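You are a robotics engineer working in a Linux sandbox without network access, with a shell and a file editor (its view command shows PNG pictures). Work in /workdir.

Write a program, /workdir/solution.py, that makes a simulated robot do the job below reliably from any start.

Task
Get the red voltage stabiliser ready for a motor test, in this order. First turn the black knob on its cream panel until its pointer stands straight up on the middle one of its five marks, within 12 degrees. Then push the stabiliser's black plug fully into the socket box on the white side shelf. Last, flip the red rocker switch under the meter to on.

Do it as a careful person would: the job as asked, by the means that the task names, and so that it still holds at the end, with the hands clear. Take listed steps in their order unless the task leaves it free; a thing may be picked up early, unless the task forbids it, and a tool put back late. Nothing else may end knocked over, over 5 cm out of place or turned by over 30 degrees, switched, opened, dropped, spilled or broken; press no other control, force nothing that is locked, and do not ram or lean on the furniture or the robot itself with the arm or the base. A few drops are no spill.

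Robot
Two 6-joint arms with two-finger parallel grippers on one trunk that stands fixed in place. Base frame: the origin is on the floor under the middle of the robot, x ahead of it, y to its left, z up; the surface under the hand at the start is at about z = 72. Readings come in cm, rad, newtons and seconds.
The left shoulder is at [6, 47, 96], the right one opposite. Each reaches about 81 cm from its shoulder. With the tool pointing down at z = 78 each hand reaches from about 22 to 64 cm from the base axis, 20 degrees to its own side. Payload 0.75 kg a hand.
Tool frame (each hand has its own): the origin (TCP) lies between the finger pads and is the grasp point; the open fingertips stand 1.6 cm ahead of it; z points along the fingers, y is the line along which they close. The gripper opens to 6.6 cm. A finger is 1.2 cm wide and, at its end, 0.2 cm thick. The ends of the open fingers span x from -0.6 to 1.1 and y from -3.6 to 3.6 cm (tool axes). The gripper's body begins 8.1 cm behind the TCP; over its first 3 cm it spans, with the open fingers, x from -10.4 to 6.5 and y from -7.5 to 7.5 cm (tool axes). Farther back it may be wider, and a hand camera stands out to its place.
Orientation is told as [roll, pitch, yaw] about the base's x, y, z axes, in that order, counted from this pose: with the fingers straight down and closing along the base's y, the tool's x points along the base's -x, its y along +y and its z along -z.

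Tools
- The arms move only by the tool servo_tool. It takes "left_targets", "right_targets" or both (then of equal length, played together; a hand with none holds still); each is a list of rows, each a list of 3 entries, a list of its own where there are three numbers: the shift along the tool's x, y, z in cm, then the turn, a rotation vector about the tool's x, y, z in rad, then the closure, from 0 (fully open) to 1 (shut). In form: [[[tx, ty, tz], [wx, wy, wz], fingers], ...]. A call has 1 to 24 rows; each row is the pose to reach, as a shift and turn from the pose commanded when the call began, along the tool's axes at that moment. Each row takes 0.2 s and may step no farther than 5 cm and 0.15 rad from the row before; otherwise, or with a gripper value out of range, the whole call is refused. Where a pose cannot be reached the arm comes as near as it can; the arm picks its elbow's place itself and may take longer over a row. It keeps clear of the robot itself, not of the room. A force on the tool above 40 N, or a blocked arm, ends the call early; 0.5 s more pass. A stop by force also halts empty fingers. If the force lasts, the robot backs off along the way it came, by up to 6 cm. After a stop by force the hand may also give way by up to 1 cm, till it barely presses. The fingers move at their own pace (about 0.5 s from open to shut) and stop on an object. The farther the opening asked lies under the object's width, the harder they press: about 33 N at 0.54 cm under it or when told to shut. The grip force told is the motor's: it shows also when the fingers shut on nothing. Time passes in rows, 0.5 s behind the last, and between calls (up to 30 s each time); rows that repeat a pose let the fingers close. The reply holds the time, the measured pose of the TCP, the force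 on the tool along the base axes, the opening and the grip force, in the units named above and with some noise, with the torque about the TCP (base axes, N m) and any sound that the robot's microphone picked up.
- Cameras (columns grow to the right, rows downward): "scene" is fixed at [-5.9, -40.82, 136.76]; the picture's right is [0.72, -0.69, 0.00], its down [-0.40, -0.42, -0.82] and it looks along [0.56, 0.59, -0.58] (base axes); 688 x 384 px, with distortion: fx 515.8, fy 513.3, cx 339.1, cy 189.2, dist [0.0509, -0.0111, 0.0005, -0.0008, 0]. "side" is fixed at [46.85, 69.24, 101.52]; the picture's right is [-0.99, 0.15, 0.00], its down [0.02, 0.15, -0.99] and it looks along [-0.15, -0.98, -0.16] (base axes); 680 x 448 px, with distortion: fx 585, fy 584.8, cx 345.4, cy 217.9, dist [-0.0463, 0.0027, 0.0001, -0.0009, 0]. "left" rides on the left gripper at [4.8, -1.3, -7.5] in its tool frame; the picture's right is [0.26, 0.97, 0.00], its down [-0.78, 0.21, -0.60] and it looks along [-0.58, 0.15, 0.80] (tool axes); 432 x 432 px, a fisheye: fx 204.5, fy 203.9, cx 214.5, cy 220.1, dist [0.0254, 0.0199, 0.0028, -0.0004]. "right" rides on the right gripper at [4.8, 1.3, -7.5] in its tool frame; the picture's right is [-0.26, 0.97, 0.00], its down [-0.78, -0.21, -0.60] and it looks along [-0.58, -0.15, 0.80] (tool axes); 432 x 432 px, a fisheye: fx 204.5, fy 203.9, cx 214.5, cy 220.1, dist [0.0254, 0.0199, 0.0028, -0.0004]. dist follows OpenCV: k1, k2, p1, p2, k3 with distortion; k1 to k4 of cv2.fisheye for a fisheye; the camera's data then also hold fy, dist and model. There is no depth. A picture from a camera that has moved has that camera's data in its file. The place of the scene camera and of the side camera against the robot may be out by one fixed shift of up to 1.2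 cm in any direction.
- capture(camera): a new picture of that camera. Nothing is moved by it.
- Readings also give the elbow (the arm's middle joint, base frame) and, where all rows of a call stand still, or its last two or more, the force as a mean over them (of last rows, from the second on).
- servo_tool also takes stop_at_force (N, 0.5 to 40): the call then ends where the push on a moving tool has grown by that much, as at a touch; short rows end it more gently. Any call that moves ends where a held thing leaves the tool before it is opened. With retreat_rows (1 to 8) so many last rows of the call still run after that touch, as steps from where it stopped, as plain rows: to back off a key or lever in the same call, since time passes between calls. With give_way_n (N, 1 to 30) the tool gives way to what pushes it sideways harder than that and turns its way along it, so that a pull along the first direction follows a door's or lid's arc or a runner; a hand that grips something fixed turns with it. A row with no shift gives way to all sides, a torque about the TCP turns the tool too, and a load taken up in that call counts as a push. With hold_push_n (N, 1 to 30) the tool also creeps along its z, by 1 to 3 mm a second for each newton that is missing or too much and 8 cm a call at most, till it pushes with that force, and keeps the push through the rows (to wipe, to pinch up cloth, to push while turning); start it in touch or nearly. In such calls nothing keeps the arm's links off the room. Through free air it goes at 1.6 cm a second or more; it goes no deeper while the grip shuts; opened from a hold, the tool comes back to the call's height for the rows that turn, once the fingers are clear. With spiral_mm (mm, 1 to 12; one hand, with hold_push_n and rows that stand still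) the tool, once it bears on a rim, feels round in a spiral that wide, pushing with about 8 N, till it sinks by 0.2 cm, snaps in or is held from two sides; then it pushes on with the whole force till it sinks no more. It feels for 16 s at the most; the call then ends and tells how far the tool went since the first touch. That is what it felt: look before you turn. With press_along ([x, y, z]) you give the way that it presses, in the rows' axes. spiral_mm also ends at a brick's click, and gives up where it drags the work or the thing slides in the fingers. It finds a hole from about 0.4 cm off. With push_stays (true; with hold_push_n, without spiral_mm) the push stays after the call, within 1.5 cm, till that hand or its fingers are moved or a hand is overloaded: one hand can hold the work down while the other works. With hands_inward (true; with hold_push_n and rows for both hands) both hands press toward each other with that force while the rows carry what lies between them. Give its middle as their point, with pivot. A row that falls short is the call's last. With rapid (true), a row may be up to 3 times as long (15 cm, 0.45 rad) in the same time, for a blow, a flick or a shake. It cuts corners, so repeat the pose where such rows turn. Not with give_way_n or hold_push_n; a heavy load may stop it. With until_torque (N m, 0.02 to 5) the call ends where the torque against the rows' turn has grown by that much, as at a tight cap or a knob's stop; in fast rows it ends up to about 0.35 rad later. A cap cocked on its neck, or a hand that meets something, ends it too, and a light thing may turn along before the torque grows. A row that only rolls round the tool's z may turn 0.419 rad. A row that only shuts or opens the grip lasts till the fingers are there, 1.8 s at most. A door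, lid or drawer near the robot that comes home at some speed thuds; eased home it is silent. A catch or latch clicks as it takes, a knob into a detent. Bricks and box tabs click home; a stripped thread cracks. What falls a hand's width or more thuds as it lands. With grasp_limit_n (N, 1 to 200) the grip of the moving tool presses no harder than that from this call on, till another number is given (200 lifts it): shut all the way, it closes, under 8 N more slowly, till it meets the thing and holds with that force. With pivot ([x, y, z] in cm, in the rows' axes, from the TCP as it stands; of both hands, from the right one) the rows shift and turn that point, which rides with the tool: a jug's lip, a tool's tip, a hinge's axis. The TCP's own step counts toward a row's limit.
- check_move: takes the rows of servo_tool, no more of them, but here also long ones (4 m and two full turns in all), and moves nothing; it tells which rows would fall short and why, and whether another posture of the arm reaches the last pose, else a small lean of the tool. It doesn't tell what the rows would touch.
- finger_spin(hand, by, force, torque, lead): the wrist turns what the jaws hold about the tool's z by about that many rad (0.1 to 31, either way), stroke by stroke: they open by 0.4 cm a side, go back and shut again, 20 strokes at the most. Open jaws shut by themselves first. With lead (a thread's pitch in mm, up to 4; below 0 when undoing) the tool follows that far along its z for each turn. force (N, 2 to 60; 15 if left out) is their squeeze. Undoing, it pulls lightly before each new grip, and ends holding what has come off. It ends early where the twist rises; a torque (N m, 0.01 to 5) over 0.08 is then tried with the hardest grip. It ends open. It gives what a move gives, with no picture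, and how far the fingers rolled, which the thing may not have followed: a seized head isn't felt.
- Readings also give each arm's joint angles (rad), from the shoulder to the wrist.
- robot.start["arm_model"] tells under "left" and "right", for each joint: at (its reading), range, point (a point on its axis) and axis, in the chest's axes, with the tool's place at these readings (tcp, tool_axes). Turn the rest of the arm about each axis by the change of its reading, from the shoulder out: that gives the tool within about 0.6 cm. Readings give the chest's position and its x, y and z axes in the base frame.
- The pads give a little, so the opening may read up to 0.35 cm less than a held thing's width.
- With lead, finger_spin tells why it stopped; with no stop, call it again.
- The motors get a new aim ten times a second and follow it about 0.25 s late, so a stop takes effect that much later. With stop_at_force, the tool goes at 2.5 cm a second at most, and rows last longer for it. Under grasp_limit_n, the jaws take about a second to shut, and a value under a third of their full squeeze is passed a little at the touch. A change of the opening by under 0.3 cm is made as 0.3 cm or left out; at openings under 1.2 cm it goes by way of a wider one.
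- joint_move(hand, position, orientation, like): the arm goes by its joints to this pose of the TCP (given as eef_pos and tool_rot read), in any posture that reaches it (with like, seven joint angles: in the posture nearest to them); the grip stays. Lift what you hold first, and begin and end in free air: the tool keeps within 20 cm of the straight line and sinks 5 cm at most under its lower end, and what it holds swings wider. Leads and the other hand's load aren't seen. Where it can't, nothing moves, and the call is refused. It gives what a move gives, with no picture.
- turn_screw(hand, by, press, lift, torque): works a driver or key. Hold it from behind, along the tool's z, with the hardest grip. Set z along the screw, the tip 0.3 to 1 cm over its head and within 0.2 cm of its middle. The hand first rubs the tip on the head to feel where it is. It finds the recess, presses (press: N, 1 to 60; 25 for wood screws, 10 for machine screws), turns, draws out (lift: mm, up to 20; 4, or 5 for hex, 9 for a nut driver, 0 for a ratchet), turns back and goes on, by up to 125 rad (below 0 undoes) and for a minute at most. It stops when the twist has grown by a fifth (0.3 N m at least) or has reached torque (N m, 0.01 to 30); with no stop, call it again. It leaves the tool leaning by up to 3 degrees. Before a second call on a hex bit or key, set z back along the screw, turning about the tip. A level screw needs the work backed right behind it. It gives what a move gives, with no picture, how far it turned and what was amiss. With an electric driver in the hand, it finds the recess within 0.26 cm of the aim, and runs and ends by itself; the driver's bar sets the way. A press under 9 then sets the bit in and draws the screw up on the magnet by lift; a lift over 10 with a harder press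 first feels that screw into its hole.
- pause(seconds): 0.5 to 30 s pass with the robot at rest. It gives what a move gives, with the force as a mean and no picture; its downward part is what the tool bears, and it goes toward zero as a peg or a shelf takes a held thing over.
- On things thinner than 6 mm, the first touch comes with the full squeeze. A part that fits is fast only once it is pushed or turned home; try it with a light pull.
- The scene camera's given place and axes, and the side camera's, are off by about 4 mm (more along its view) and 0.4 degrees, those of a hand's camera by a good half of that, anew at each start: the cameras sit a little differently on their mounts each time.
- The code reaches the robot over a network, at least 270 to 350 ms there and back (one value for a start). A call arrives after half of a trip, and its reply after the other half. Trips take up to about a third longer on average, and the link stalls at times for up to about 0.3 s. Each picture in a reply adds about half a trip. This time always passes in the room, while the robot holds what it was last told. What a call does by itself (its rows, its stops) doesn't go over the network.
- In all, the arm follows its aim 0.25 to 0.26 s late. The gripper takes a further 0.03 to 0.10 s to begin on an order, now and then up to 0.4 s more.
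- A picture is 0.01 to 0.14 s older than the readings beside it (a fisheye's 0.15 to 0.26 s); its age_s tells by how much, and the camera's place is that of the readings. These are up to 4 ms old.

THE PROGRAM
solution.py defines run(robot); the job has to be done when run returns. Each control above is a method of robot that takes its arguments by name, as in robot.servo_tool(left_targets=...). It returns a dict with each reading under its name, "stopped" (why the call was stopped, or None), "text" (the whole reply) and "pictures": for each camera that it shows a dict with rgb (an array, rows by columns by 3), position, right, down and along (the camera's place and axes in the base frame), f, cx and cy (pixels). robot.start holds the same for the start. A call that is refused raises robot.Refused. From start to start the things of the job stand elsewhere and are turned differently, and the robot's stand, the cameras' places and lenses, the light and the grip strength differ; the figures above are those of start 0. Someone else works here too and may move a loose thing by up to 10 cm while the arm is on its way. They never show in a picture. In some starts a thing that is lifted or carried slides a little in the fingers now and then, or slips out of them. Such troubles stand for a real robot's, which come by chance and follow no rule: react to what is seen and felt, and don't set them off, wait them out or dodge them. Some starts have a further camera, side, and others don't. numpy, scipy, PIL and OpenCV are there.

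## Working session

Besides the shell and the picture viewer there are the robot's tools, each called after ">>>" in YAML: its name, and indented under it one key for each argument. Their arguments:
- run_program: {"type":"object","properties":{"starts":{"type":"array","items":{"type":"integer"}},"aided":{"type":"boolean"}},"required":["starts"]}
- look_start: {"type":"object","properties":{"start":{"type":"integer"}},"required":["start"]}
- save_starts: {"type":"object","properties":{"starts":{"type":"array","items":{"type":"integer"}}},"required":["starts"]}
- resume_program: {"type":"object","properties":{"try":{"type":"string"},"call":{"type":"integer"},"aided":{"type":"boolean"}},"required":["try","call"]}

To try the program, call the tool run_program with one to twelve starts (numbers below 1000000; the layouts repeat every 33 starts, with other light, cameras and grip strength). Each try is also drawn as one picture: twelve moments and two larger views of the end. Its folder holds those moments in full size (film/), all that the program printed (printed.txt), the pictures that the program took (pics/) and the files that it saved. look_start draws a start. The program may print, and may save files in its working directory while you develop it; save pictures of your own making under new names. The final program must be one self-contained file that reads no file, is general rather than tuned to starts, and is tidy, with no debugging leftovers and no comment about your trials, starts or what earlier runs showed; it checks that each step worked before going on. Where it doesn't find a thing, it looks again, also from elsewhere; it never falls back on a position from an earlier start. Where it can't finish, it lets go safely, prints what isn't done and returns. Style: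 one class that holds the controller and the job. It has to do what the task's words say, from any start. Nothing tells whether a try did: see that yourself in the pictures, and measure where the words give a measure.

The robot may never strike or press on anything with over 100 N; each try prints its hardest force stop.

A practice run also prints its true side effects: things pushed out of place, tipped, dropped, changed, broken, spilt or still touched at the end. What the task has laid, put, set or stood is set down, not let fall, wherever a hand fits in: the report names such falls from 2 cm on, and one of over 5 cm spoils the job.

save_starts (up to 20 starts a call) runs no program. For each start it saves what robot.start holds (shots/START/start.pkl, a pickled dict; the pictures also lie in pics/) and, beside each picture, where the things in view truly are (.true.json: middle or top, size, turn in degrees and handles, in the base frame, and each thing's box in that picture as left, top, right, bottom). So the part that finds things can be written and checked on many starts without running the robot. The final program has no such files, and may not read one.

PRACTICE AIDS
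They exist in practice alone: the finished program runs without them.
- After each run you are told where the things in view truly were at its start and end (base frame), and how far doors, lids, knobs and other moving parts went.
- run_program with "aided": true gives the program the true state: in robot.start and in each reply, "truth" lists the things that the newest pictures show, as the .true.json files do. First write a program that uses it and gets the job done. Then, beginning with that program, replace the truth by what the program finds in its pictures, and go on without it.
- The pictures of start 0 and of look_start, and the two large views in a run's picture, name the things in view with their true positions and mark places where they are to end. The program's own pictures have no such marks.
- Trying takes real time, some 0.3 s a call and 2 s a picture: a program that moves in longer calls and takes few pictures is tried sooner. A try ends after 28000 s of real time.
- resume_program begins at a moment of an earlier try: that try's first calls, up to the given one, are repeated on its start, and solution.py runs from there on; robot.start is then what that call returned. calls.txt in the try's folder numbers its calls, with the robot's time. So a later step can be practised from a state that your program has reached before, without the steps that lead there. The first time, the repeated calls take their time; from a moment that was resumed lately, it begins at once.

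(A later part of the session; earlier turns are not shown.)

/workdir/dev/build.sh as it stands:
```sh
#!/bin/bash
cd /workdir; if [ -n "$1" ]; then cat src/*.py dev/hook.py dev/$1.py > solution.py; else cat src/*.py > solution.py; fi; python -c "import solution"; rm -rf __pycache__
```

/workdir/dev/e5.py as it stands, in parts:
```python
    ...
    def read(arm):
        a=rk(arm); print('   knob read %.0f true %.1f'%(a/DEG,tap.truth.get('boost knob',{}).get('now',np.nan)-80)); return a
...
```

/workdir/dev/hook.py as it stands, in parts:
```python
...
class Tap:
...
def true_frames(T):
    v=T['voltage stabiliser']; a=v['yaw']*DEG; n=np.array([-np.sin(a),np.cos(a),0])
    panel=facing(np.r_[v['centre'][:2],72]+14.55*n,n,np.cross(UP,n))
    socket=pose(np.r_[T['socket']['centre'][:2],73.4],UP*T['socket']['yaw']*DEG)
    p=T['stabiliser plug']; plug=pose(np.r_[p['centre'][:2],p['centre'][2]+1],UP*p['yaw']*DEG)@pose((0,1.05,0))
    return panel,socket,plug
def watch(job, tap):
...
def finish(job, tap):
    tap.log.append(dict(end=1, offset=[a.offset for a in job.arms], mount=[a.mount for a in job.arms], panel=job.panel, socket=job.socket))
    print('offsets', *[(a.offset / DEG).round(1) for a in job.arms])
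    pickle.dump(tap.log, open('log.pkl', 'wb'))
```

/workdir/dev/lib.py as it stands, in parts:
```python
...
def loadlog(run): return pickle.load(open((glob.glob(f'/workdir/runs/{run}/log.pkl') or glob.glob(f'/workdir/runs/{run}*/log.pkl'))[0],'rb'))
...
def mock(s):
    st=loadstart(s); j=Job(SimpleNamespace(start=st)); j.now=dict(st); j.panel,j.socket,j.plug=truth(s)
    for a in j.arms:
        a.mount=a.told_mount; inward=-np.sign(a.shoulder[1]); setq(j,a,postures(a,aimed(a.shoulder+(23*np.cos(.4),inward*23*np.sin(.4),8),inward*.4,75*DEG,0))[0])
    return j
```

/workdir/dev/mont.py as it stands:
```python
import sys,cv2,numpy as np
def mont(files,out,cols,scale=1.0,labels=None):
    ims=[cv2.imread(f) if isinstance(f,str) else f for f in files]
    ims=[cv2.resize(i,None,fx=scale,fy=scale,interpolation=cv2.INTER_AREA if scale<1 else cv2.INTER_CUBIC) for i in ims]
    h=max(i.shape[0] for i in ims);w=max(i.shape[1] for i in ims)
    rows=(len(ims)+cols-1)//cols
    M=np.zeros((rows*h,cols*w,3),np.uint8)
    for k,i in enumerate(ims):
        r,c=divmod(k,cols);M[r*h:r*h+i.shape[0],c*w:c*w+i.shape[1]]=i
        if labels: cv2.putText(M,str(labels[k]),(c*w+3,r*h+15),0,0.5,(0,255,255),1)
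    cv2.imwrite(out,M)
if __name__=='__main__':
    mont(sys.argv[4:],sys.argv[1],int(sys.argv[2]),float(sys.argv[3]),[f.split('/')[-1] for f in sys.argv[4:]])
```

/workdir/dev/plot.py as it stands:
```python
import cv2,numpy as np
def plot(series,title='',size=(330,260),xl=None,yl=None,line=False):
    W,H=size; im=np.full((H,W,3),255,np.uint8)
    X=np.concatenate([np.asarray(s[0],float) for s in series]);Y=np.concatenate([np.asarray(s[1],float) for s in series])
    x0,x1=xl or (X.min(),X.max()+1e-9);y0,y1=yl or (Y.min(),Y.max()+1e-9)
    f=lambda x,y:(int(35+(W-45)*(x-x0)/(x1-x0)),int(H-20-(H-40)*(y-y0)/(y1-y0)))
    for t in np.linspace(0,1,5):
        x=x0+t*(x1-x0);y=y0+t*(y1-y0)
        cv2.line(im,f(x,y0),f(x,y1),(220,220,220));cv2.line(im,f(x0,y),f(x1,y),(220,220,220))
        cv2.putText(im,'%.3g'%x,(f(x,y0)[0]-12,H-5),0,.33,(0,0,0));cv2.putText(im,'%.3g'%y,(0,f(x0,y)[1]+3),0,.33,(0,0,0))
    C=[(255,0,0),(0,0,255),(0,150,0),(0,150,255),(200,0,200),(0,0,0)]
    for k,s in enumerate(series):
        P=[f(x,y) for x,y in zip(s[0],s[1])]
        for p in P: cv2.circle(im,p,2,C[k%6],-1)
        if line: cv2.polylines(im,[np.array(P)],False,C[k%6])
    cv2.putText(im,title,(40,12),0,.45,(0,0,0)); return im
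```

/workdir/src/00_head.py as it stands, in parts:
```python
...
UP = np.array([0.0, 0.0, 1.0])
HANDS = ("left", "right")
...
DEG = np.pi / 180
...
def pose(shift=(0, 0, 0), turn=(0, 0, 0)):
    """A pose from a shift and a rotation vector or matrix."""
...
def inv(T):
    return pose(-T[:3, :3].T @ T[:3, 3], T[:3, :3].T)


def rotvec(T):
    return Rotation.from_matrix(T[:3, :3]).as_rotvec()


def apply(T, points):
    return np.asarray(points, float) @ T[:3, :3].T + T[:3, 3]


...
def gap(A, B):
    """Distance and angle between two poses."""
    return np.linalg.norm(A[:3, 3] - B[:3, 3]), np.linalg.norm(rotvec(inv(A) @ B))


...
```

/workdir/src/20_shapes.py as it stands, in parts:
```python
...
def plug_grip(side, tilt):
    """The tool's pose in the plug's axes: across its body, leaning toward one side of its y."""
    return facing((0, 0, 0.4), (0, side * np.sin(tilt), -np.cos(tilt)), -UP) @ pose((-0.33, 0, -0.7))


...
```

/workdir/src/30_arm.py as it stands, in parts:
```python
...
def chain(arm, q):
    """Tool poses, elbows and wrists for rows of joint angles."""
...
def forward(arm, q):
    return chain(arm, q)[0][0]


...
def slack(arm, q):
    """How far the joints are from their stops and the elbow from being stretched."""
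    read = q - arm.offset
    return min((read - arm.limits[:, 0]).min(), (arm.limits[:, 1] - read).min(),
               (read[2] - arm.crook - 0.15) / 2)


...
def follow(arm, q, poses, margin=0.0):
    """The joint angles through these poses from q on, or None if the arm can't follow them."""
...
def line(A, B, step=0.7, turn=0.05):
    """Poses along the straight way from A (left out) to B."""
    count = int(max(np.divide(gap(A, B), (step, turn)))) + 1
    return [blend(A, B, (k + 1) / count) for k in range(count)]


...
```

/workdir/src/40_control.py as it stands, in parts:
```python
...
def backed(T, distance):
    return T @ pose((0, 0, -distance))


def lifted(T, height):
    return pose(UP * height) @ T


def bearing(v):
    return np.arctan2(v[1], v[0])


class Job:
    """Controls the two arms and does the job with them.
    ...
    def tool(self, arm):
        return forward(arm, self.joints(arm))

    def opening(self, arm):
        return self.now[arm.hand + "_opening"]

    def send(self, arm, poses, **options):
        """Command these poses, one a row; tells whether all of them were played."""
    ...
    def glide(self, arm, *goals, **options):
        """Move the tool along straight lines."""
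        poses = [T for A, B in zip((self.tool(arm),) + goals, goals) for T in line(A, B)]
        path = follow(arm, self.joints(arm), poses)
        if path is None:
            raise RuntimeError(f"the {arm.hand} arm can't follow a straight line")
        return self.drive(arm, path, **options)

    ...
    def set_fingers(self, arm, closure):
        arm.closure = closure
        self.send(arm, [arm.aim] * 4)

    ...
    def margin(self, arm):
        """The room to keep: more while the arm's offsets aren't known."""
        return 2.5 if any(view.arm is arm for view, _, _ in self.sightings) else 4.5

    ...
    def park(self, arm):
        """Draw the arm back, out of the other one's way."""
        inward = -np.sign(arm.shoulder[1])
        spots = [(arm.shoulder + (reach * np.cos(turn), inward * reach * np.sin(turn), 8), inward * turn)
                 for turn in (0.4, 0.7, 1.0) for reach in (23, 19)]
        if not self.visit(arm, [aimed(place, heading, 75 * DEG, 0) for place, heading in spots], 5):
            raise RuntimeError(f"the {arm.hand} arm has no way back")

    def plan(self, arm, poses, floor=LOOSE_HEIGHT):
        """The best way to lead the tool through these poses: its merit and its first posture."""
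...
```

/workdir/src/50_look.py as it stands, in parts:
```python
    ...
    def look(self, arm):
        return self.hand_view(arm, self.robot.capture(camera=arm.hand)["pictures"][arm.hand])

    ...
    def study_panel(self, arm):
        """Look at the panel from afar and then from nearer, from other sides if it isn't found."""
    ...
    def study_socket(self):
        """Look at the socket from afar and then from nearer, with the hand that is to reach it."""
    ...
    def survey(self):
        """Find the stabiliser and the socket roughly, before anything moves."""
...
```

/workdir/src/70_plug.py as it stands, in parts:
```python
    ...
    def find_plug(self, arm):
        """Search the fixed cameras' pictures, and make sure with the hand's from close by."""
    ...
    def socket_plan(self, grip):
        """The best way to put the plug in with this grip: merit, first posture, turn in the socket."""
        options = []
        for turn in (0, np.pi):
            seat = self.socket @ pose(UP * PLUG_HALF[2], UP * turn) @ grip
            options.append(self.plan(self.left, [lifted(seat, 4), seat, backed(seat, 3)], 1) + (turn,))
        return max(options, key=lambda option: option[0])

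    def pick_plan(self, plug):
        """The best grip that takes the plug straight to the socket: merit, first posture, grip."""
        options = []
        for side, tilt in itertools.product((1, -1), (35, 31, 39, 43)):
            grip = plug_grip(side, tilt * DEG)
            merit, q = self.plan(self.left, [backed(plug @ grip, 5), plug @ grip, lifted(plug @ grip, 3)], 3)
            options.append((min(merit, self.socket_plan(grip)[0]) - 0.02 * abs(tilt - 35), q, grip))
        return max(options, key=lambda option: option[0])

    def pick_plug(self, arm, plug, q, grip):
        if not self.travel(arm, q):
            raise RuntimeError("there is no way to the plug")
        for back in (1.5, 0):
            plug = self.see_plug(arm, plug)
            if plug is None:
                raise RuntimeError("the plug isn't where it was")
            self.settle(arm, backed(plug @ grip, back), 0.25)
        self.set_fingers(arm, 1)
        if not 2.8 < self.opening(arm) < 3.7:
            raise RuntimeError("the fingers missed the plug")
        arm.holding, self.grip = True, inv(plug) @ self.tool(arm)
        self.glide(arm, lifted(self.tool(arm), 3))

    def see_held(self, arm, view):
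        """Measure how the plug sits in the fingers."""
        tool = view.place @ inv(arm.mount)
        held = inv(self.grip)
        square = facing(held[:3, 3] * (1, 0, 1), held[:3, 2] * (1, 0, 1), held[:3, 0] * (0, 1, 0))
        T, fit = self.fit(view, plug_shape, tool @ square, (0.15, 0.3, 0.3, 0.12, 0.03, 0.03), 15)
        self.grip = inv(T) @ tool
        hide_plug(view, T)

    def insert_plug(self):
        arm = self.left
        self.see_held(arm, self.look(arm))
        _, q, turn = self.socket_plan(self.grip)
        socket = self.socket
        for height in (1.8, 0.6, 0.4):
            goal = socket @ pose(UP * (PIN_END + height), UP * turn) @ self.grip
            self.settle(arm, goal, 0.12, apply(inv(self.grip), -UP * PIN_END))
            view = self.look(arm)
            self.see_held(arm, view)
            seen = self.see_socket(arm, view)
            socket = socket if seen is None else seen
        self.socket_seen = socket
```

```bash
cd /workdir; cat > dev/c4.py <<'EOF'
exec(open('dev/lib.py').read())
L=loadlog('009_start2'); C=[l for l in L if 'call' in l]
j=Job(SimpleNamespace(start=C[0]['rep'])); a=j.left
for l in C[3:]:
    if l['call']=='servo_tool':
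        r=l['rep']; print(len(l['kw']['left_targets']),np.round(r['left_eef_pos'],1),np.round(np.delete(r['left_joint angles'],2)*a.sign,2),r['left_contact_force'],r['left_ft_torque'])
print(C[-1]['rep']['text']); print(np.round([sum(r[:2],[]) for r in C[-1]['kw']['left_targets']],2))
print(a.limits)
j=mock(3); P=j.plug
for side,tilt in itertools.product((1,-1),(31,35,39,43,47)):
    g=plug_grip(side,tilt*DEG); print(side,tilt,j.plan(j.left,[backed(P@g,5),P@g,lifted(P@g,3)],3)[0],j.socket_plan(g)[0])
EOF
python dev/c4.py
```

```text
18 [42.5 -3.6 92.8] [-1.14  0.86  0.81  0.68  1.25 -1.32] [-12.7, 28.7, -1.0] [0.04, 0.18, 0.05]
6 [48.4 -4.8 86.1] [-1.1   1.14  0.57  0.89  1.18 -1.43] [-16.9, 31.3, 4.1] [0.09, 0.19, 0.19]
24 [46.8 -4.7 87.2] [-1.13  1.09  0.64  0.89  1.21 -1.44] [-15.0, 30.6, 2.3] [0.19, 0.21, 0.29]
clock: 28.3
left_eef_pos: [46.75, -4.67, 87.23]
left_tool_rot: [0.042, -0.88, 0.049]
left_contact_force: [-15.0, 30.6, 2.3]
left_ft_torque: [0.19, 0.21, 0.29]
left_opening: 6.59
left_grasp_force: 0.0
left_joint angles: [1.126, 1.091, 0.0, 0.635, -0.888, 1.208, 1.435]
left_elbow: [18.7, 20.48, 104.59]
right_eef_pos: [26.81, -38.24, 104.45]
right_tool_rot: [0.005, -0.297, 0.401]
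right_contact_force: [0.5, 1.3, -2.1]
right_ft_torque: [-0.04, -0.28, 0.02]
right_opening: 6.59
right_grasp_force: 0.1
right_joint angles: [0.391, -0.644, 0.0, 2.215, 0.009, 1.274, -0.014]
right_elbow: [-6.21, -52.01, 123.58]
left joints allow a turn about the tool's z of: [4.363, -1.571]
chest position: [0.0, -0.0, 96.0]
chest axes: [[1.0, 0.0, 0.0], [0.0, 1.0, 0.0], [0.0, 0.0, 1.0]]
stops so far: 1, the hardest at 40 N
stopped in row 3 (left hand): the force on the tool passed its limit at 40 N (the readings are from after the stop); the commanded pose is now the measured one
[[ -1.44  -0.07  -3.27  -0.    -0.    -0.  ]
 [ -2.16  -0.01  -5.91  -0.     0.    -0.01]
 [ -1.82  -0.54  -6.16   0.07   0.05   0.07]
 [ -1.34  -0.87  -6.67   0.13   0.09   0.14]
 [ -0.87  -1.1   -7.3    0.2    0.13   0.19]
 [ -0.43  -1.24  -8.04   0.26   0.16   0.25]
 [ -0.04  -1.28  -8.88   0.33   0.19   0.29]
 [  0.3   -1.23  -9.79   0.4    0.21   0.33]
 [  0.57  -1.08 -10.77   0.47   0.22   0.36]
 [  0.76  -0.84 -11.78   0.54   0.22   0.39]
 [  0.87  -0.5  -12.82   0.6    0.22   0.42]
 [ -0.15   2.1  -12.14   0.59   0.23   0.43]
 [ -1.     4.79 -11.58   0.58   0.23   0.44]
 [ -1.67   7.54 -11.13   0.57   0.23   0.45]
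 [ -2.15  10.35 -10.79   0.56   0.24   0.46]
 [ -2.45  13.2  -10.56   0.55   0.24   0.47]
 [ -2.55  16.05 -10.43   0.54   0.24   0.48]
 [ -2.47  18.91 -10.41   0.53   0.24   0.48]
 [ -2.18  21.74 -10.49   0.51   0.24   0.49]
 [ -1.71  24.54 -10.66   0.5    0.24   0.49]
 [ -1.04  27.28 -10.91   0.49   0.24   0.5 ]
 [ -0.19  29.96 -11.24   0.47   0.24   0.5 ]
 [  0.84  32.55 -11.64   0.46   0.24   0.5 ]
 [  2.62  31.76  -8.94   0.45   0.25   0.51]]
[[-3.05  3.05]
 [-1.82  1.22]
 [ 0.03  3.11]
 [-3.05  3.05]
 [-1.83  2.2 ]
 [-3.05  3.05]]
1 31 -inf 0.34160461628847016
1 35 -inf 1.1819309073954778
1 39 -inf 1.7559068918101697
1 43 -inf 1.2816569281302177
1 47 -inf 0.645136284317974
-1 31 -inf 0.34160461628847016
-1 35 -inf 1.1819309073955002
-1 39 -inf 1.755906891810174
-1 43 -inf 1.2816569281302177
-1 47 -inf 0.6451362843179678
```

View /workdir/runs/009_start2/film.png

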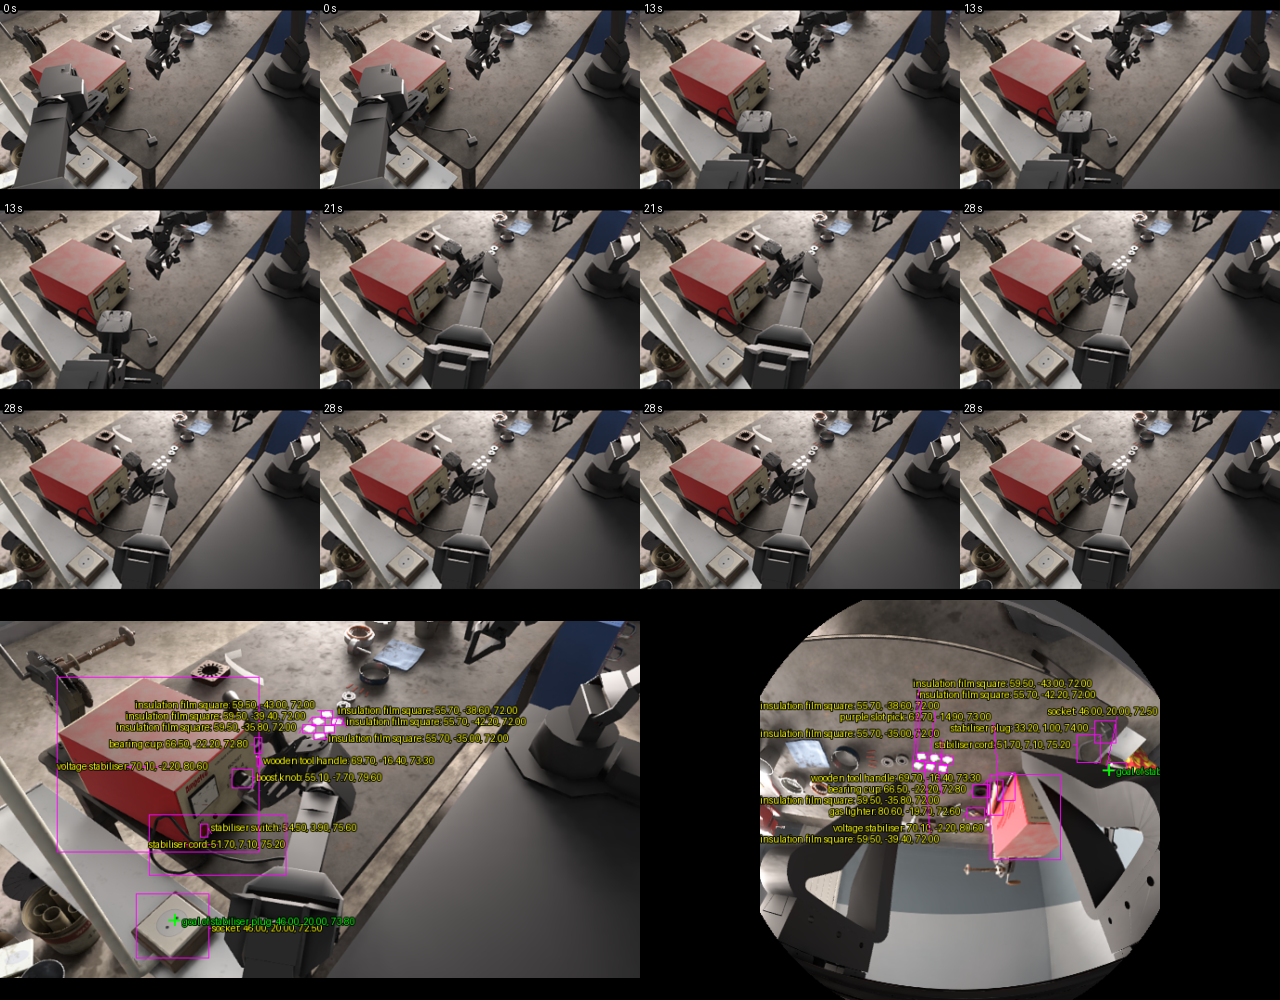

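```bash
cd /workdir; cat > dev/c5.py <<'EOF'
exec(open('dev/lib.py').read())
def jac(a,q):
    T=chain(a,np.vstack([q,q+1e-5*np.eye(6)]))[0]
    return np.array([np.r_[(t[:3,3]-T[0,:3,3])/100,T[0,:3,:3]@rotvec(inv(T[0])@t)] for t in T[1:]]).T/1e-5
if __name__=='__main__':
  for run in ('009_start2','009_start3','008_start1','007_start17'):
    L=loadlog(run); C=[l for l in L if 'call' in l]
    j=Job(SimpleNamespace(start=C[0]['rep'])); print(run,j.left.crook)
    prev={h:np.delete(C[0]['rep'][h+'_joint angles'],2)*a.sign for h,a in zip(HANDS,j.arms)}
    for l in C[1:18]:
        if l['call']=='servo_tool':
            r=l['rep']; h='left' if 'left_targets' in l['kw'] else 'right'; a=getattr(j,h)
            q=np.delete(r[h+'_joint angles'],2)*a.sign; tau=jac(a,q).T@np.r_[r[h+'_contact_force'],r[h+'_ft_torque']]
            print(h[0],q[:3],'dq',(q-prev[h])[:3],'F %.0f'%np.linalg.norm(r[h+'_contact_force']),'tau',tau); prev[h]=q
EOF
python dev/c5.py
```

```text
009_start2 0.19589893846416864
l [-1.   -0.63  2.21] dq [-0.3  -0.78  0.56] F 13 tau [ 0.1  -0.42 -4.46  0.16 -2.19 -0.02]
r [ 0.39 -0.64  2.21] dq [-0.39 -1.06  0.84] F 11 tau [ 0.22 -0.29 -3.66  0.14 -1.62  0.02]
l [-1.14  0.86  0.81] dq [-0.13  1.49 -1.39] F 31 tau [ 4.08  1.71  6.2  -0.56  6.23 -0.01]
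l [-1.1   1.15  0.57] dq [ 0.04  0.29 -0.24] F 36 tau [ 4.71  1.01  4.71 -0.41  6.84 -0.04]
l [-1.13  1.09  0.64] dq [-0.02 -0.05  0.07] F 34 tau [ 4.99  1.79  5.38 -0.63  6.84 -0.02]
009_start3 0.1960685712860749
l [-0.39 -0.64  2.21] dq [ 0.41 -1.14  1.05] F 13 tau [-0.37 -0.42 -4.16 -0.44 -1.96 -0.06]
r [ 0.39 -0.64  2.21] dq [-0.19 -0.82  0.72] F 13 tau [ 0.26 -0.44 -4.25  0.36 -2.02  0.04]
l [-1.15  0.64  1.21] dq [-0.75  1.27 -1.  ] F 16 tau [ 1.06 -0.91  2.95 -0.22  2.68 -0.04]
l [-1.04  0.9   1.06] dq [ 0.11  0.26 -0.15] F 22 tau [ 1.02 -1.28  3.23 -0.33  2.62 -0.12]
l [-0.59  0.55  1.6 ] dq [ 0.45 -0.35  0.54] F 19 tau [-1.14  1.75 -3.52 -0.04 -2.18  0.07]
l [-0.61  0.81  1.33] dq [-0.01  0.27 -0.27] F 21 tau [ 0.76  1.    5.23  0.    2.81 -0.05]
l [-0.99  0.56  1.67] dq [-0.38 -0.26  0.33] F 20 tau [ 0.34  1.04 -4.38 -0.   -2.4  -0.07]
008_start1 0.1959850193485092
l [-0.39 -0.64  2.21] dq [ 0.52 -0.96  0.98] F 12 tau [-0.46 -0.15 -3.77 -0.5  -1.86 -0.04]
r [ 0.38 -0.63  2.21] dq [-0.51 -0.8   0.82] F 12 tau [ 0.55 -0.26 -3.88  0.47 -1.96  0.03]
r [1.23 0.66 1.17] dq [ 0.85  1.29 -1.04] F 19 tau [-2.48  1.17  4.62  0.86  3.4  -0.02]
r [1.19 0.8  1.26] dq [-0.04  0.14  0.09] F 5 tau [ 0.56 -1.98 -0.8  -0.22  0.64  0.02]
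r [1.17 0.93 1.21] dq [-0.02  0.13 -0.05] F 14 tau [-2.   -1.1   2.07  0.32  2.3   0.01]
r [1.13 0.94 1.26] dq [-0.03  0.01  0.05] F 5 tau [ 1.07 -1.84 -1.25 -0.36  0.22 -0.04]
r [1.11 0.94 1.28] dq [-0.02  0.    0.02] F 5 tau [ 0.58 -2.04 -1.33 -0.52  0.31 -0.02]
r [1.11 0.94 1.28] dq [0. 0. 0.] F 6 tau [ 0.91 -1.61 -2.07 -0.63 -1.11  0.05]
r [1.11 0.94 1.28] dq [0. 0. 0.] F 6 tau [-0.91 -0.55  0.9   0.14  0.84 -0.03]
r [1.16 0.74 1.74] dq [ 0.04 -0.2   0.45] F 12 tau [ 2.34 -0.05 -2.95 -0.69 -1.67  0.13]
r [1.15 0.74 1.74] dq [-0.   -0.    0.01] F 11 tau [ 1.93  0.89 -2.08 -0.49 -1.73  0.07]
r [1.23 0.7  1.74] dq [ 0.08 -0.04 -0.  ] F 9 tau [-0.6   3.73  1.9   0.95 -1.2  -0.03]
007_start17 0.1961518535849358
l [-0.7  -0.63  2.21] dq [-0.08 -0.15  0.05] F 12 tau [ 0.01 -0.29 -4.03  0.04 -1.94 -0.01]
r [ 0.37 -0.63  2.21] dq [-0.76 -1.35  1.26] F 13 tau [ 0.31 -0.38 -4.16  0.24 -1.92 -0.01]
l [-1.32  0.1   2.08] dq [-0.62  0.72 -0.12] F 13 tau [ 1.55  0.96  4.6  -1.18  2.42 -0.01]
l [-1.2   0.37  2.07] dq [ 0.12  0.28 -0.01] F 13 tau [ 0.98 -0.59  3.31 -1.18  2.03 -0.07]
l [-1.2   0.53  2.01] dq [-0.    0.16 -0.06] F 13 tau [ 2.31 -0.6   3.13 -1.2   2.12 -0.05]
l [-1.16  0.58  1.99] dq [ 0.04  0.05 -0.02] F 11 tau [ 1.17 -1.51  1.9  -0.79  1.74 -0.05]
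l [-1.13  0.61  1.96] dq [ 0.03  0.03 -0.02] F 13 tau [ 1.21 -1.47  2.26 -0.91  1.77 -0.06]
l [-1.13  0.61  1.96] dq [ 0.  0. -0.] F 13 tau [ 0.54 -0.88  2.65 -0.78  1.24  0.08]
l [-1.19  0.81  1.59] dq [-0.06  0.2  -0.38] F 18 tau [ 3.56 -0.8   3.7  -1.1   3.04 -0.02]
l [-1.2   0.81  1.58] dq [-0.  0. -0.] F 9 tau [ 1.48 -1.12  1.28 -0.44  1.64 -0.01]
l [-1.27  0.79  1.59] dq [-0.07 -0.03  0.  ] F 9 tau [-0.25  3.85  1.36 -0.92 -1.63  0.05]
l [-1.2   0.53  2.02] dq [ 0.07 -0.26  0.44] F 13 tau [ 1.32 -1.11  2.78 -1.11  1.89 -0.07]
```

```bash
cd /workdir; cat > dev/c6.py <<'EOF'
exec(open('dev/lib.py').read())
for s in range(33):
    j=mock(s); a=j.left; out='%2d r%.0f'%(s,np.linalg.norm((j.socket[:3,3]-a.shoulder)[:2]))
    for t in (31,35,40,45,50):
        g=plug_grip(1,t*DEG); m,q,turn=j.socket_plan(g)
        if q is None: out+=' |      -     '; continue
        qq=follow(a,q,[j.socket@pose(UP*1.05,UP*turn)@g])[0]
        out+=' | %4.1f e%.2f %4.1f'%(m,qq[2],qq[4])
    P=j.plug; d=P[:3,3]-a.shoulder; out+=' plug r%.0f az%4.0f'%(np.linalg.norm(d[:2]),((bearing(P[:3,1])-bearing(d))/DEG+90)%180-90)
    m,q,g=j.pick_plan(P); out+=' %.1f'%m
    if q is not None: out+=' e%.2f'%follow(a,q,line(forward(a,q),P@g))[-1][2]
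    print(out)
EOF
python dev/c6.py
```

```text
 0 r65 |  0.6 e1.04  0.6 |  1.2 e1.13  0.4 |  1.5 e1.22  0.3 |  0.3 e1.30  0.2 | -0.2 e1.36 -0.1 plug r56 az  16 1.2 e1.68
 1 r60 |  0.6 e1.38  0.4 |  0.9 e1.45  0.3 |  0.4 e1.52  0.1 | -0.2 e1.58 -0.1 |  0.6 e1.63 -0.2 plug r64 az  -8 0.9 e1.21
 2 r48 |  0.2 e1.89  0.4 |  0.8 e1.92  0.4 |  1.4 e1.96  0.5 |  1.4 e1.99 -0.5 |  1.5 e2.02 -0.6 plug r53 az  31 0.8 e1.79
 3 r66 |  0.3 e0.97  0.6 |  1.2 e1.06  0.5 |  1.8 e1.16  0.3 |  0.9 e1.24  0.2 |  0.4 e1.31  0.2 plug r59 az  90 -inf
 4 r65 |  0.6 e1.04  0.6 |  1.2 e1.13  0.4 |  1.5 e1.23  0.3 |  0.3 e1.30  0.2 | -0.2 e1.37 -0.1 plug r50 az -46 1.4 e1.79
 5 r60 |  0.6 e1.38  0.4 |  0.9 e1.45  0.3 |  0.4 e1.52  0.1 | -0.2 e1.58 -0.1 |  0.6 e1.63 -0.2 plug r68 az  -5 0.9 e0.94
 6 r61 |  0.5 e1.32  0.4 |  1.1 e1.38  0.3 |  1.0 e1.46  0.2 |  0.4 e1.52  0.2 |  0.9 e1.57 -0.3 plug r63 az -38 1.1 e1.10
 7 r60 |  0.6 e1.38  0.4 |  0.9 e1.45  0.3 |  0.4 e1.52  0.1 | -0.2 e1.58 -0.1 |  0.6 e1.63 -0.2 plug r55 az -57 0.9 e1.40
 8 r60 |  0.6 e1.38  0.4 |  0.9 e1.45  0.3 |  0.4 e1.52  0.1 | -0.2 e1.58 -0.1 |  0.6 e1.63 -0.2 plug r63 az   8 0.9 e1.28
 9 r65 |  0.6 e1.04  0.6 |  1.2 e1.13  0.4 |  1.5 e1.23  0.3 |  0.3 e1.30  0.2 | -0.2 e1.37 -0.1 plug r67 az  -8 1.6 e1.12
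10 r60 |  0.6 e1.38  0.4 |  0.9 e1.45  0.3 |  0.4 e1.52  0.1 | -0.2 e1.58 -0.1 |  0.6 e1.63 -0.2 plug r61 az -16 0.9 e1.40
11 r60 |  0.6 e1.38  0.4 |  0.9 e1.45  0.3 |  0.4 e1.52  0.1 | -0.2 e1.58 -0.1 |  0.6 e1.63 -0.2 plug r55 az  79 0.9 e1.14
12 r60 |  0.6 e1.38  0.4 |  0.9 e1.45  0.3 |  0.4 e1.52  0.1 | -0.2 e1.58 -0.1 |  0.6 e1.63 -0.2 plug r57 az  -5 0.7 e1.65
13 r66 |  0.3 e0.97  0.6 |  1.2 e1.06  0.5 |  1.8 e1.16  0.3 |  0.9 e1.24  0.2 |  0.4 e1.31  0.2 plug r56 az -73 1.6 e1.16Traceback (most recent call last):
  File "/workdir/dev/c6.py", line 7, in <module>
    qq=follow(a,q,[j.socket@pose(UP*1.05,UP*turn)@g])[0]
       ~~~~~~~~~~~~~~~~~~~~~~~~~~~~~~~~~~~~~~~~~~~~~~^^^
TypeError: 'NoneType' object is not subscriptable
```

```bash
cd /workdir; python - <<'EOF'
s=open('src/30_arm.py').read()
s=s.replace('''    """How far the joints are from their stops and the elbow from being stretched."""''','''    """How far the joints are from their stops and the elbow from being too straight.

    A stretched arm reads its own friction as a force that is large enough to stop it.
    """''').replace("arm.crook - 0.15) / 2","arm.crook - 0.6) / 2")
open('src/30_arm.py','w').write(s)
s=open('src/70_plug.py').read()
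a=s.index('    def pick_plan'); b=s.index('    def pick_plug')
s=s[:a]+'''    def socket_grips(self):
        """The grips with which the plug can be put in, each with its merit."""
        grips = [plug_grip(side, tilt * DEG) for side in (1, -1) for tilt in (35, 31, 39, 43)]
        return [(merit, grip) for grip in grips for merit in self.socket_plan(grip)[:1] if merit > -1]

    def pick_plan(self, plug, grips):
        """The best of these grips for taking the plug: merit, first posture, grip."""
        options = [(-np.inf, None, None)]
        for worth, grip in grips:
            merit, q = self.plan(self.left, [backed(plug @ grip, 5), plug @ grip, lifted(plug @ grip, 3)], 3)
            options.append((min(merit, worth) + 0.2 * (merit + worth), q, grip))
        return max(options, key=lambda option: option[0])

    def stage_plan(self, plug, grips):
        """The best way to set the plug where one of these grips can take it.

        Gives the arm, its first posture, its grip and the plug's new pose.
        """
        way = (apply(self.panel, (-6, 0, 16)) - plug[:3, 3]) * (1, 1, 0)
        turns, stands = np.arange(-120, 121, 15) * DEG, []
        for part in (0, 0.5, 1):
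            poses = [pose(plug[:3, 3] + part * way, UP * (bearing(plug[:3, 0]) + turn)) for turn in turns]
            merits = [min(self.pick_plan(T, grips)[0], 1) for T in poses]
            stands += [(min(merits[k - 1:k + 2]) - 0.5 * abs(turns[k]) - 0.04 * part * np.linalg.norm(way), poses[k])
                       for k in range(1, len(turns) - 1)]
        stands = sorted(stands, key=lambda stand: -stand[0])[:12]
        options = []
        for arm, side, tilt in itertools.product(self.arms, (1, -1), (35, 25, 12)):
            grip = plug_grip(side, tilt * DEG)
            take = [backed(plug @ grip, 5), plug @ grip, lifted(plug @ grip, 1)]
            if self.plan(arm, take, 3)[1] is not None:
                for worth, stand in stands:
                    merit, q = self.plan(arm, take + [lifted(stand @ grip, 1), backed(stand @ grip, 4)], 3)
                    options.append((min(merit, 1) + worth + 0.02 * tilt, arm, q, grip, stand))
        best = max(options, key=lambda option: option[0], default=[-np.inf])
        if np.isinf(best[0]):
            raise RuntimeError("the plug is out of reach")
        return best[1:]

    def stage_plug(self, plug, grips):
        arm, q, grip, stand = self.stage_plan(plug, grips)
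        if arm is self.right:
            self.park(self.left)
            if self.margin(arm) > 3:
                self.study_panel(arm)
        self.pick_plug(arm, plug, q, grip)
        stand[2, 3] = (self.tool(arm) @ inv(self.grip))[2, 3]
        self.glide(arm, lifted(self.tool(arm), 1), lifted(stand @ self.grip, 1))
        self.glide(arm, stand @ self.grip, free=False)
        self.set_fingers(arm, 0)
        arm.holding = False
        self.glide(arm, backed(self.tool(arm), 4))
        if arm is self.right:
            self.park(arm)

'''+s[b:]
s=s.replace('''        self.glide(arm, lifted(self.tool(arm), 3))

    def see_held''','''
    def see_held''').replace('''        arm = self.left
        self.see_held(arm, self.look(arm))''','''        arm = self.left
        self.glide(arm, lifted(self.tool(arm), 3))
        self.see_held(arm, self.look(arm))''')
open('src/70_plug.py','w').write(s)
EOF
cat > dev/c6.py <<'EOF'
exec(open('dev/lib.py').read())
import time
for s in range(int(sys.argv[1]),33,2):
    j=mock(s); a=j.left; G=j.socket_grips(); out='%2d r%.0f %s'%(s,np.linalg.norm((j.socket[:3,3]-a.shoulder)[:2]),np.round([g[0] for g in G[:len(G)//2]],1))
    P=j.plug; d=P[:3,3]-a.shoulder; out+=' plug r%.0f az%4.0f'%(np.linalg.norm(d[:2]),((bearing(P[:3,1])-bearing(d))/DEG+90)%180-90)
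    m,q,g=j.pick_plan(P,G); out+=' %.1f'%m
    if m<0.3:
        t=time.time(); arm,q,g,st=j.stage_plan(P,G); out+=' stage %s tilt %.0f move %.0f turn %.0f t %.1f'%(arm.hand,np.arcsin(g[1,2])/DEG,gap(P,st)[0],gap(P,st)[1]/DEG,time.time()-t)
    print(out,flush=True)
EOF
python dev/c6.py 0 > /tmp/o0 & python dev/c6.py 1 > /tmp/o1; wait; sort -n /tmp/o0 /tmp/o1
```

```text
 0 r65 [ 1.  -0.   1.7  0.7] plug r56 az  16 1.4
 1 r60 [ 0.9  0.6  0.6 -0.1] plug r64 az  -8 1.4
 2 r48 [0.8 0.2 1.3 1.3] plug r53 az  31 1.4
 3 r66 [ 0.6 -0.3  1.5  1.3] plug r59 az  90 -inf stage right tilt -35 move 3 turn 30 t 1.3
 4 r65 [1.  0.  1.7 0.7] plug r50 az -46 2.2
 5 r60 [ 0.9  0.6  0.6 -0.1] plug r68 az  -5 1.2
 6 r61 [1.1 0.5 1.1 0.6] plug r63 az -38 1.6
 7 r60 [ 0.9  0.6  0.6 -0.1] plug r55 az -57 1.4
 8 r60 [ 0.9  0.6  0.6 -0.1] plug r63 az   8 1.4
 9 r65 [ 1.  -0.   1.7  0.7] plug r67 az  -8 2.2
10 r60 [ 0.9  0.6  0.6 -0.1] plug r61 az -16 1.4
11 r60 [ 0.9  0.6  0.6 -0.1] plug r55 az  79 1.4
12 r60 [ 0.9  0.6  0.6 -0.1] plug r57 az  -5 1.1
13 r66 [ 0.6 -0.3  1.5  1.3] plug r56 az -73 2.1
14 r60 [ 0.7  0.6  0.3 -0.9] plug r68 az  15 0.9
15 r61 [1.1 0.5 1.1 0.6] plug r59 az -19 1.7
16 r60 [ 0.9  0.6  0.6 -0.1] plug r50 az -72 1.4
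17 r26 [0.7 0.3 0.2] plug r30 az  29 -inf stage left tilt 12 move 6 turn 0 t 1.6
18 r60 [ 0.9  0.6  0.6 -0.1] plug r62 az -10 1.4
19 r48 [0.8 0.2 1.3 1.3] plug r55 az -52 1.9
20 r60 [ 0.9  0.6  0.6 -0.1] plug r65 az -15 1.4
21 r65 [ 1.  -0.   1.7  0.7] plug r54 az -30 2.1
22 r61 [1.1 0.5 1.1 0.6] plug r54 az -15 1.5
23 r60 [ 0.9  0.6  0.6 -0.1] plug r60 az  73 -inf stage right tilt 35 move 6 turn 0 t 1.3
24 r65 [ 1.  -0.   1.7  0.7] plug r52 az -90 2.0
25 r65 [1.2 0.2 1.5 0.5] plug r53 az -46 2.1
26 r60 [ 0.9  0.6  0.6 -0.1] plug r60 az -28 1.4
27 r65 [1.2 0.2 1.5 0.5] plug r51 az  79 1.7
28 r60 [ 0.9  0.6  0.6 -0.1] plug r60 az -29 1.4
29 r60 [ 0.9  0.6  0.6 -0.1] plug r65 az  51 -inf stage right tilt 35 move 7 turn 0 t 1.1
30 r60 [ 0.9  0.6  0.6 -0.1] plug r63 az   7 1.4
31 r60 [ 0.9  0.6  0.6 -0.1] plug r51 az  35 1.2
32 r61 [1.1 0.5 1.1 0.6] plug r54 az  66 0.9
```

```bash
cd /workdir; cat > dev/e6.py <<'EOF'
def rel(j,tap):
    P,S,G=true_frames(tap.truth); S=S if (S[:3,0]@j.socket[:3,0])>0 else S@pose(turn=UP*np.pi)
    d=inv(S)@G; return 'true plug in socket %s yaw %.1f'%(d[:3,3],bearing(d[:3,0])/DEG)
def est(j,tap):
    a=j.left; d=inv(j.socket_seen)@j.tool(a)@inv(j.grip); print('est plug in socket',d[:3,3],'tips',apply(d,-UP*3),'z',d[:3,2],'%.1f'%(bearing(d[:3,0])/DEG), rel(j,tap))
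def run(robot):
    tap=Tap(robot); j=Job(tap); watch(j,tap)
    try:
        j.survey()
        for a in j.arms: j.park(a)
        a=j.left
        j.study_panel(a); j.study_socket(); G=j.socket_grips()
        for _ in range(2):
            plug=j.find_plug(a); print('plug',plug[:3,3],bearing(plug[:3,0])/DEG, plug[:3,2])
            m,q,grip=j.pick_plan(plug,G)
            if m>0.3: break
            j.stage_plug(plug,G)
        print('merit',m,'tool z',grip[:3,2])
        j.pick_plug(a,plug,q,grip); print('opening',j.opening(a))
        j.insert_plug(); est(j,tap)
        down=j.tool(a)[:3,:3].T@-UP
        j.send(a,[a.aim]*10,hold_push_n=15,spiral_mm=4,press_along=down.tolist()); print(j.now['text'].split('chest axes')[1][-600:], j.now['left_contact_force'])
        v=j.look(a); j.see_held(a,v); est(j,tap)
    finally: finish(j,tap)
EOF
dev/build.sh e6
```

```text
(no output)
```

>>> run_program:
  starts: [3,2]
  aided: true

```text
start 3: the program crashed; ended at 36 s after 14 calls; force stops 0; side effects: none; picture: runs/010_start3/film.png
truly, at the start (base frame, cm): boost knob middle [47.6, -16.1, 79.6], turned to 0.0 degrees (shut 0.0, open 160.0); stabiliser plug middle [39.3, -1.9, 74.0], turned 123.0 degrees; socket middle [60.8, 9.9, 72.5], turned 45.0 degrees; stabiliser switch middle [55.4, -7.5, 75.6], turned to -12.0 degrees (shut -12.0, open 12.0); voltage stabiliser middle [62.2, -22.8, 80.6], turned 50.0 degrees; purple slot pick middle [48.0, -26.6, 73.0], turned 140.0 degrees; bearing cup middle [45.5, -34.5, 72.8], turned 45.0 degrees; wooden tool handle middle [51.8, -32.6, 73.3], turned 146.0 degrees; stabiliser cord middle [59.9, 0.6, 72.3]; insulation film square middle [28.8, -35.8, 72.0], its own corners [[30.2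, -36.8, 72.0], [29.8, -34.5, 72.0], [27.4, -34.9, 72.0], [27.8, -37.2, 72.0]], 100% lying open; insulation film square middle [30.9, -39.1, 72.0], its own corners [[31.1, -40.8, 72.0], [32.6, -39.0, 72.0], [30.8, -37.4, 72.0], [29.2, -39.2, 72.0]], 100% lying open; steel pin middle [48.6, -40.5, 72.1], turned 45.0 degrees; insulation film square middle [26.2, -38.4, 72.0], its own corners [[27.3, -39.7, 72.0], [27.6, -37.4, 72.0], [25.2, -37.1, 72.0], [24.9, -39.4, 72.0]], 100% lying open; insulation film square middle [28.4, -41.6, 72.0], its own corners [[28.0, -43.3, 72.0], [30.0, -42.1, 72.0], [28.7, -40.0, 72.0], [26.7, -41.2, 72.0]], 100% lying open; insulation film square middle [23.7, -40.9, 72.0], its own corners [[24.3, -42.5, 72.0], [25.3, -40.4, 72.0], [23.1, -39.4, 72.0], [22.1, -41.5, 72.0]], 100% lying open; capacitor with a cream lead middle [59.3, -37.6, 73.5], turned 146.0 degrees
truly, at the end (base frame, cm): boost knob middle [47.6, -16.1, 79.6], turned to 0.0 degrees (shut 0.0, open 160.0); stabiliser plug middle [39.3, -1.9, 74.0], turned 123.0 degrees; socket middle [60.8, 9.9, 72.5], turned 45.0 degrees; stabiliser switch middle [55.4, -7.5, 75.6], turned to -12.0 degrees (shut -12.0, open 12.0); stabiliser cord middle [59.9, 0.6, 72.3]; insulation film square middle [26.2, -38.4, 72.0], its own corners [[27.3, -39.7, 72.0], [27.6, -37.4, 72.0], [25.2, -37.1, 72.0], [24.9, -39.4, 72.0]], 100% lying open; insulation film square middle [28.8, -35.8, 72.0], its own corners [[30.2, -36.8, 72.0], [29.8, -34.5, 72.0], [27.4, -34.9, 72.0], [27.8, -37.2, 72.0]], 100% lying open; insulation film square middle [28.4, -41.6, 72.0], its own corners [[28.0, -43.3, 72.0], [30.0, -42.1, 72.0], [28.7, -40.0, 72.0], [26.7, -41.2, 72.0]], 100% lying open; insulation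 film square middle [30.9, -39.1, 72.0], its own corners [[31.1, -40.8, 72.0], [32.6, -39.0, 72.0], [30.8, -37.4, 72.0], [29.2, -39.2, 72.0]], 100% lying open; insulation film square middle [23.7, -40.9, 72.0], its own corners [[24.3, -42.5, 72.0], [25.3, -40.4, 72.0], [23.1, -39.4, 72.0], [22.1, -41.5, 72.0]], 100% lying open; insulation film square middle [25.8, -44.2, 72.0], its own corners [[25.0, -45.7, 72.0], [27.2, -45.1, 72.0], [26.6, -42.7, 72.0], [24.4, -43.3, 72.0]], 100% lying open; ball bearing middle [21.2, -45.7, 72.5], turned 45.0 degrees; purple slot pick middle [48.0, -26.6, 73.0], turned 140.0 degrees; ball bearing middle [19.1, -49.5, 72.5], turned 45.0 degrees; voltage stabiliser middle [62.2, -22.8, 80.6], turned 50.0 degrees; bearing cup middle [45.5, -34.5, 72.8], turned 45.0 degrees
truly, parts that move: boost knob turns from 0 (shut) to 160 (open) degrees: 0 at the start, 0 to 0 on the way, 0 at the end; stabiliser switch turns from -12 (shut) to 12 (open) degrees: -12 at the start, -12 to -12 on the way, -12 at the end
> study_panel left call 2
   fit#5 panel q=0.82 moved [-3.75  0.28 -3.83] [ 0.1 -5.4 -3.9]
   fit#8 panel q=0.79 moved [0.03 0.   0.27] [-0.2 -0.1 -0.4]
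   fit#11 socket q=0.68 moved [-1.02 -0.39  0.35] [ 0.3  0.2 -2.6]
   fit#14 socket q=0.77 moved [0.02 0.06 0.09] [ 0.6 -0.4  0.3]
> find_plug left call 10
   fit#19 plug q=0.73 moved [-0.03 -0.01 -0.02] [ 4.9  1.  -3.3]
plug [38.26 -3.56 74.55] 116.02125654614463 [0.07 0.07 0.99]
> stage_plug call 14
offsets [ 0.   0.3 -0.4 -2.5 -1.2 -1.6] [ 0.  0.  0.  0.  0. -0.]
Traceback (most recent call last):
  File "solution.py", line 1201, in run
    j.stage_plug(plug,G)
    ~~~~~~~~~~~~^^^^^^^^
  File "solution.py", line 1176, in g
    return f(*a, **k)
  File "solution.py", line 1087, in stage_plug
    arm, q, grip, stand = self.stage_plan(plug, grips)
                          ~~~~~~~~~~~~~~~^^^^^^^^^^^^^
  File "solution.py", line 1083, in stage_plan
    raise RuntimeError("the plug is out of reach")
RuntimeError: the plug is out of reach

start 2: the program ran to its end; ended at 97 s after 34 calls; force stops 0; side effects: stabiliser plug is still touched; picture: runs/010_start2/film.png
truly, at the start (base frame, cm): boost knob middle [55.1, -7.7, 79.6], turned to 0.0 degrees (shut 0.0, open 160.0); stabiliser plug middle [33.2, 1.0, 74.0], turned 61.0 degrees; socket middle [46.0, 20.0, 72.5], turned 90.0 degrees; stabiliser switch middle [54.5, 3.9, 75.6], turned to -12.0 degrees (shut -12.0, open 12.0); stabiliser cord middle [51.7, 7.1, 75.2]; purple slot pick middle [62.7, -14.9, 73.0], turned -175.0 degrees; insulation film square middle [55.7, -35.0, 72.0], its own corners [[57.3, -34.7, 72.0], [55.4, -33.4, 72.0], [54.1, -35.3, 72.0], [56.0, -36.6, 72.0]], 100% lying open; voltage stabiliser middle [70.1, -2.2, 80.6], turned 95.0 degrees; bearing cup middle [66.5, -22.2, 72.8], turned 90.0 degrees; insulation film square middle [55.7, -38.6, 72.0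], its own corners [[57.4, -38.8, 72.0], [55.9, -37.0, 72.0], [54.0, -38.4, 72.0], [55.5, -40.2, 72.0]], 100% lying open; wooden tool handle middle [69.7, -16.4, 73.3], turned -169.0 degrees; insulation film square middle [59.5, -39.4, 72.0], its own corners [[60.4, -40.8, 72.0], [60.9, -38.5, 72.0], [58.6, -38.0, 72.0], [58.1, -40.2, 72.0]], 100% lying open; insulation film square middle [55.7, -42.2, 72.0], its own corners [[57.2, -42.8, 72.0], [56.4, -40.7, 72.0], [54.2, -41.6, 72.0], [55.0, -43.7, 72.0]], 100% lying open; insulation film square middle [59.5, -43.0, 72.0], its own corners [[60.0, -44.6, 72.0], [61.1, -42.6, 72.0], [59.0, -41.4, 72.0], [57.9, -43.4, 72.0]], 100% lying open; ball bearing middle [57.3, -47.3, 72.5], turned 90.0 degrees
truly, at the end (base frame, cm): boost knob middle [55.1, -7.7, 79.6], turned to 0.0 degrees (shut 0.0, open 160.0); stabiliser plug middle [46.3, 20.5, 73.3], turned 90.0 degrees; socket middle [46.0, 20.0, 72.5], turned 90.0 degrees; stabiliser switch middle [54.5, 3.9, 75.6], turned to -12.0 degrees (shut -12.0, open 12.0); stabiliser cord middle [60.1, 15.3, 70.5]; voltmeter needle middle [54.4, 2.9, 82.3], turned to -0.0 degrees (shut 0.0, open 90.0); voltage stabiliser middle [70.1, -2.2, 80.6], turned 95.0 degrees; purple slot pick middle [62.7, -14.9, 73.0], turned -175.0 degrees; insulation film square middle [55.7, -38.6, 72.0], its own corners [[57.4, -38.8, 72.0], [55.9, -37.0, 72.0], [54.0, -38.4, 72.0], [55.5, -40.2, 72.0]], 100% lying open; insulation film square middle [55.7, -35.0, 72.0], its own corners [[57.3, -34.7, 72.0], [55.4, -33.4, 72.0], [54.1, -35.3, 72.0], [56.0, -36.6, 72.0]], 100% lying open; insulation film square middle [55.7, -42.2, 72.0], its own corners [[57.2, -42.8, 72.0], [56.4, -40.7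, 72.0], [54.2, -41.6, 72.0], [55.0, -43.7, 72.0]], 100% lying open; wooden tool handle middle [69.7, -16.4, 73.3], turned -169.0 degrees
truly, parts that move: boost knob turns from 0 (shut) to 160 (open) degrees: 0 at the start, 0 to 0 on the way, 0 at the end; stabiliser switch turns from -12 (shut) to 12 (open) degrees: -12 at the start, -12 to -12 on the way, -12 at the end; voltmeter needle turns from 0 (shut) to 90 (open) degrees: -0 at the start, -0 to -0 on the way, -0 at the end
> study_panel left call 2
   fit#5 panel q=0.85 moved [ 1.7   0.59 -1.89] [1.1 1.4 0.4]
   fit#8 panel q=0.74 moved [-0.09 -0.01  0.1 ] [ 0.5 -0.2 -0.1]
   fit#11 socket q=0.71 moved [-1.14 -0.14 -0.19] [ 0.5 -1.4  0.7]
   fit#14 socket q=0.83 moved [-0.08  0.59 -0.02] [ 1.2  0.2 -1.6]
> find_plug left call 10
   fit#19 plug q=0.80 moved [ 0.    0.01 -0.04] [-0.9 -0.1  0.3]
plug [31.87  0.31 74.66] 61.418623564766406 [-0.02  0.02  1.  ]
merit 1.1383464104439347 tool z [ 0.   -0.57 -0.82]
> pick_plug left call 14
   fit#22 plug q=0.74 moved [ 0.07 -0.04  0.12] [ 1.9 -0.2 -0.9]
   fit#25 plug q=0.60 moved [ 0.09  0.13 -0.  ] [-7.   0.1 -1.4]
opening 3.29
> insert_plug call 20
   fit#30 plug q=0.69 moved [0.04 0.46 0.21] [-6.5  1.   0.1]
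   fit#35 plug q=0.70 moved [0.01 0.1  0.07] [ 5.6  1.5 -0.3]
   fit#36 socket q=0.77 moved [ 0.08  0.26 -0.07] [-0.1  0.5 -0.6]
   fit#41 plug q=0.69 moved [-0.02  0.01  0.  ] [ 0.1  1.2 -0.2]
   fit#42 socket q=0.80 moved [-0.02  0.08 -0.01] [-0.1  0.5 -0.4]
   fit#45 plug q=0.65 moved [0.03 0.02 0.02] [0.3 0.6 0.7]
   fit#46 socket q=0.76 moved [ 0.01  0.06 -0.02] [ 0.1  0.5 -0.2]
est plug in socket [-0.05 -0.    3.5 ] tips [-0.03 -0.    0.5 ] z [-0.01  0.    1.  ] 1.0 true plug in socket [-0.02 -0.25  3.4 ] yaw 1.0
: [[1.0, 0.0, 0.0001], [0.0, 1.0, 0.0002], [-0.0001, -0.0002, 1.0]] [19.8, -10.7, 10.9]
   fit#49 plug q=0.60 moved [ 0.13 -0.67 -0.25] [0.  0.8 0.2]
est plug in socket [0.49 0.34 0.66] tips [ 0.47  0.17 -2.34] z [0.01 0.06 1.  ] -0.7 true plug in socket [0.52 0.75 0.9 ] yaw -1.0
offsets [-0.   0.2 -0.3 -1.2  0.9  0.3] [-0. -0.  0.  0. -0.  0.]
```

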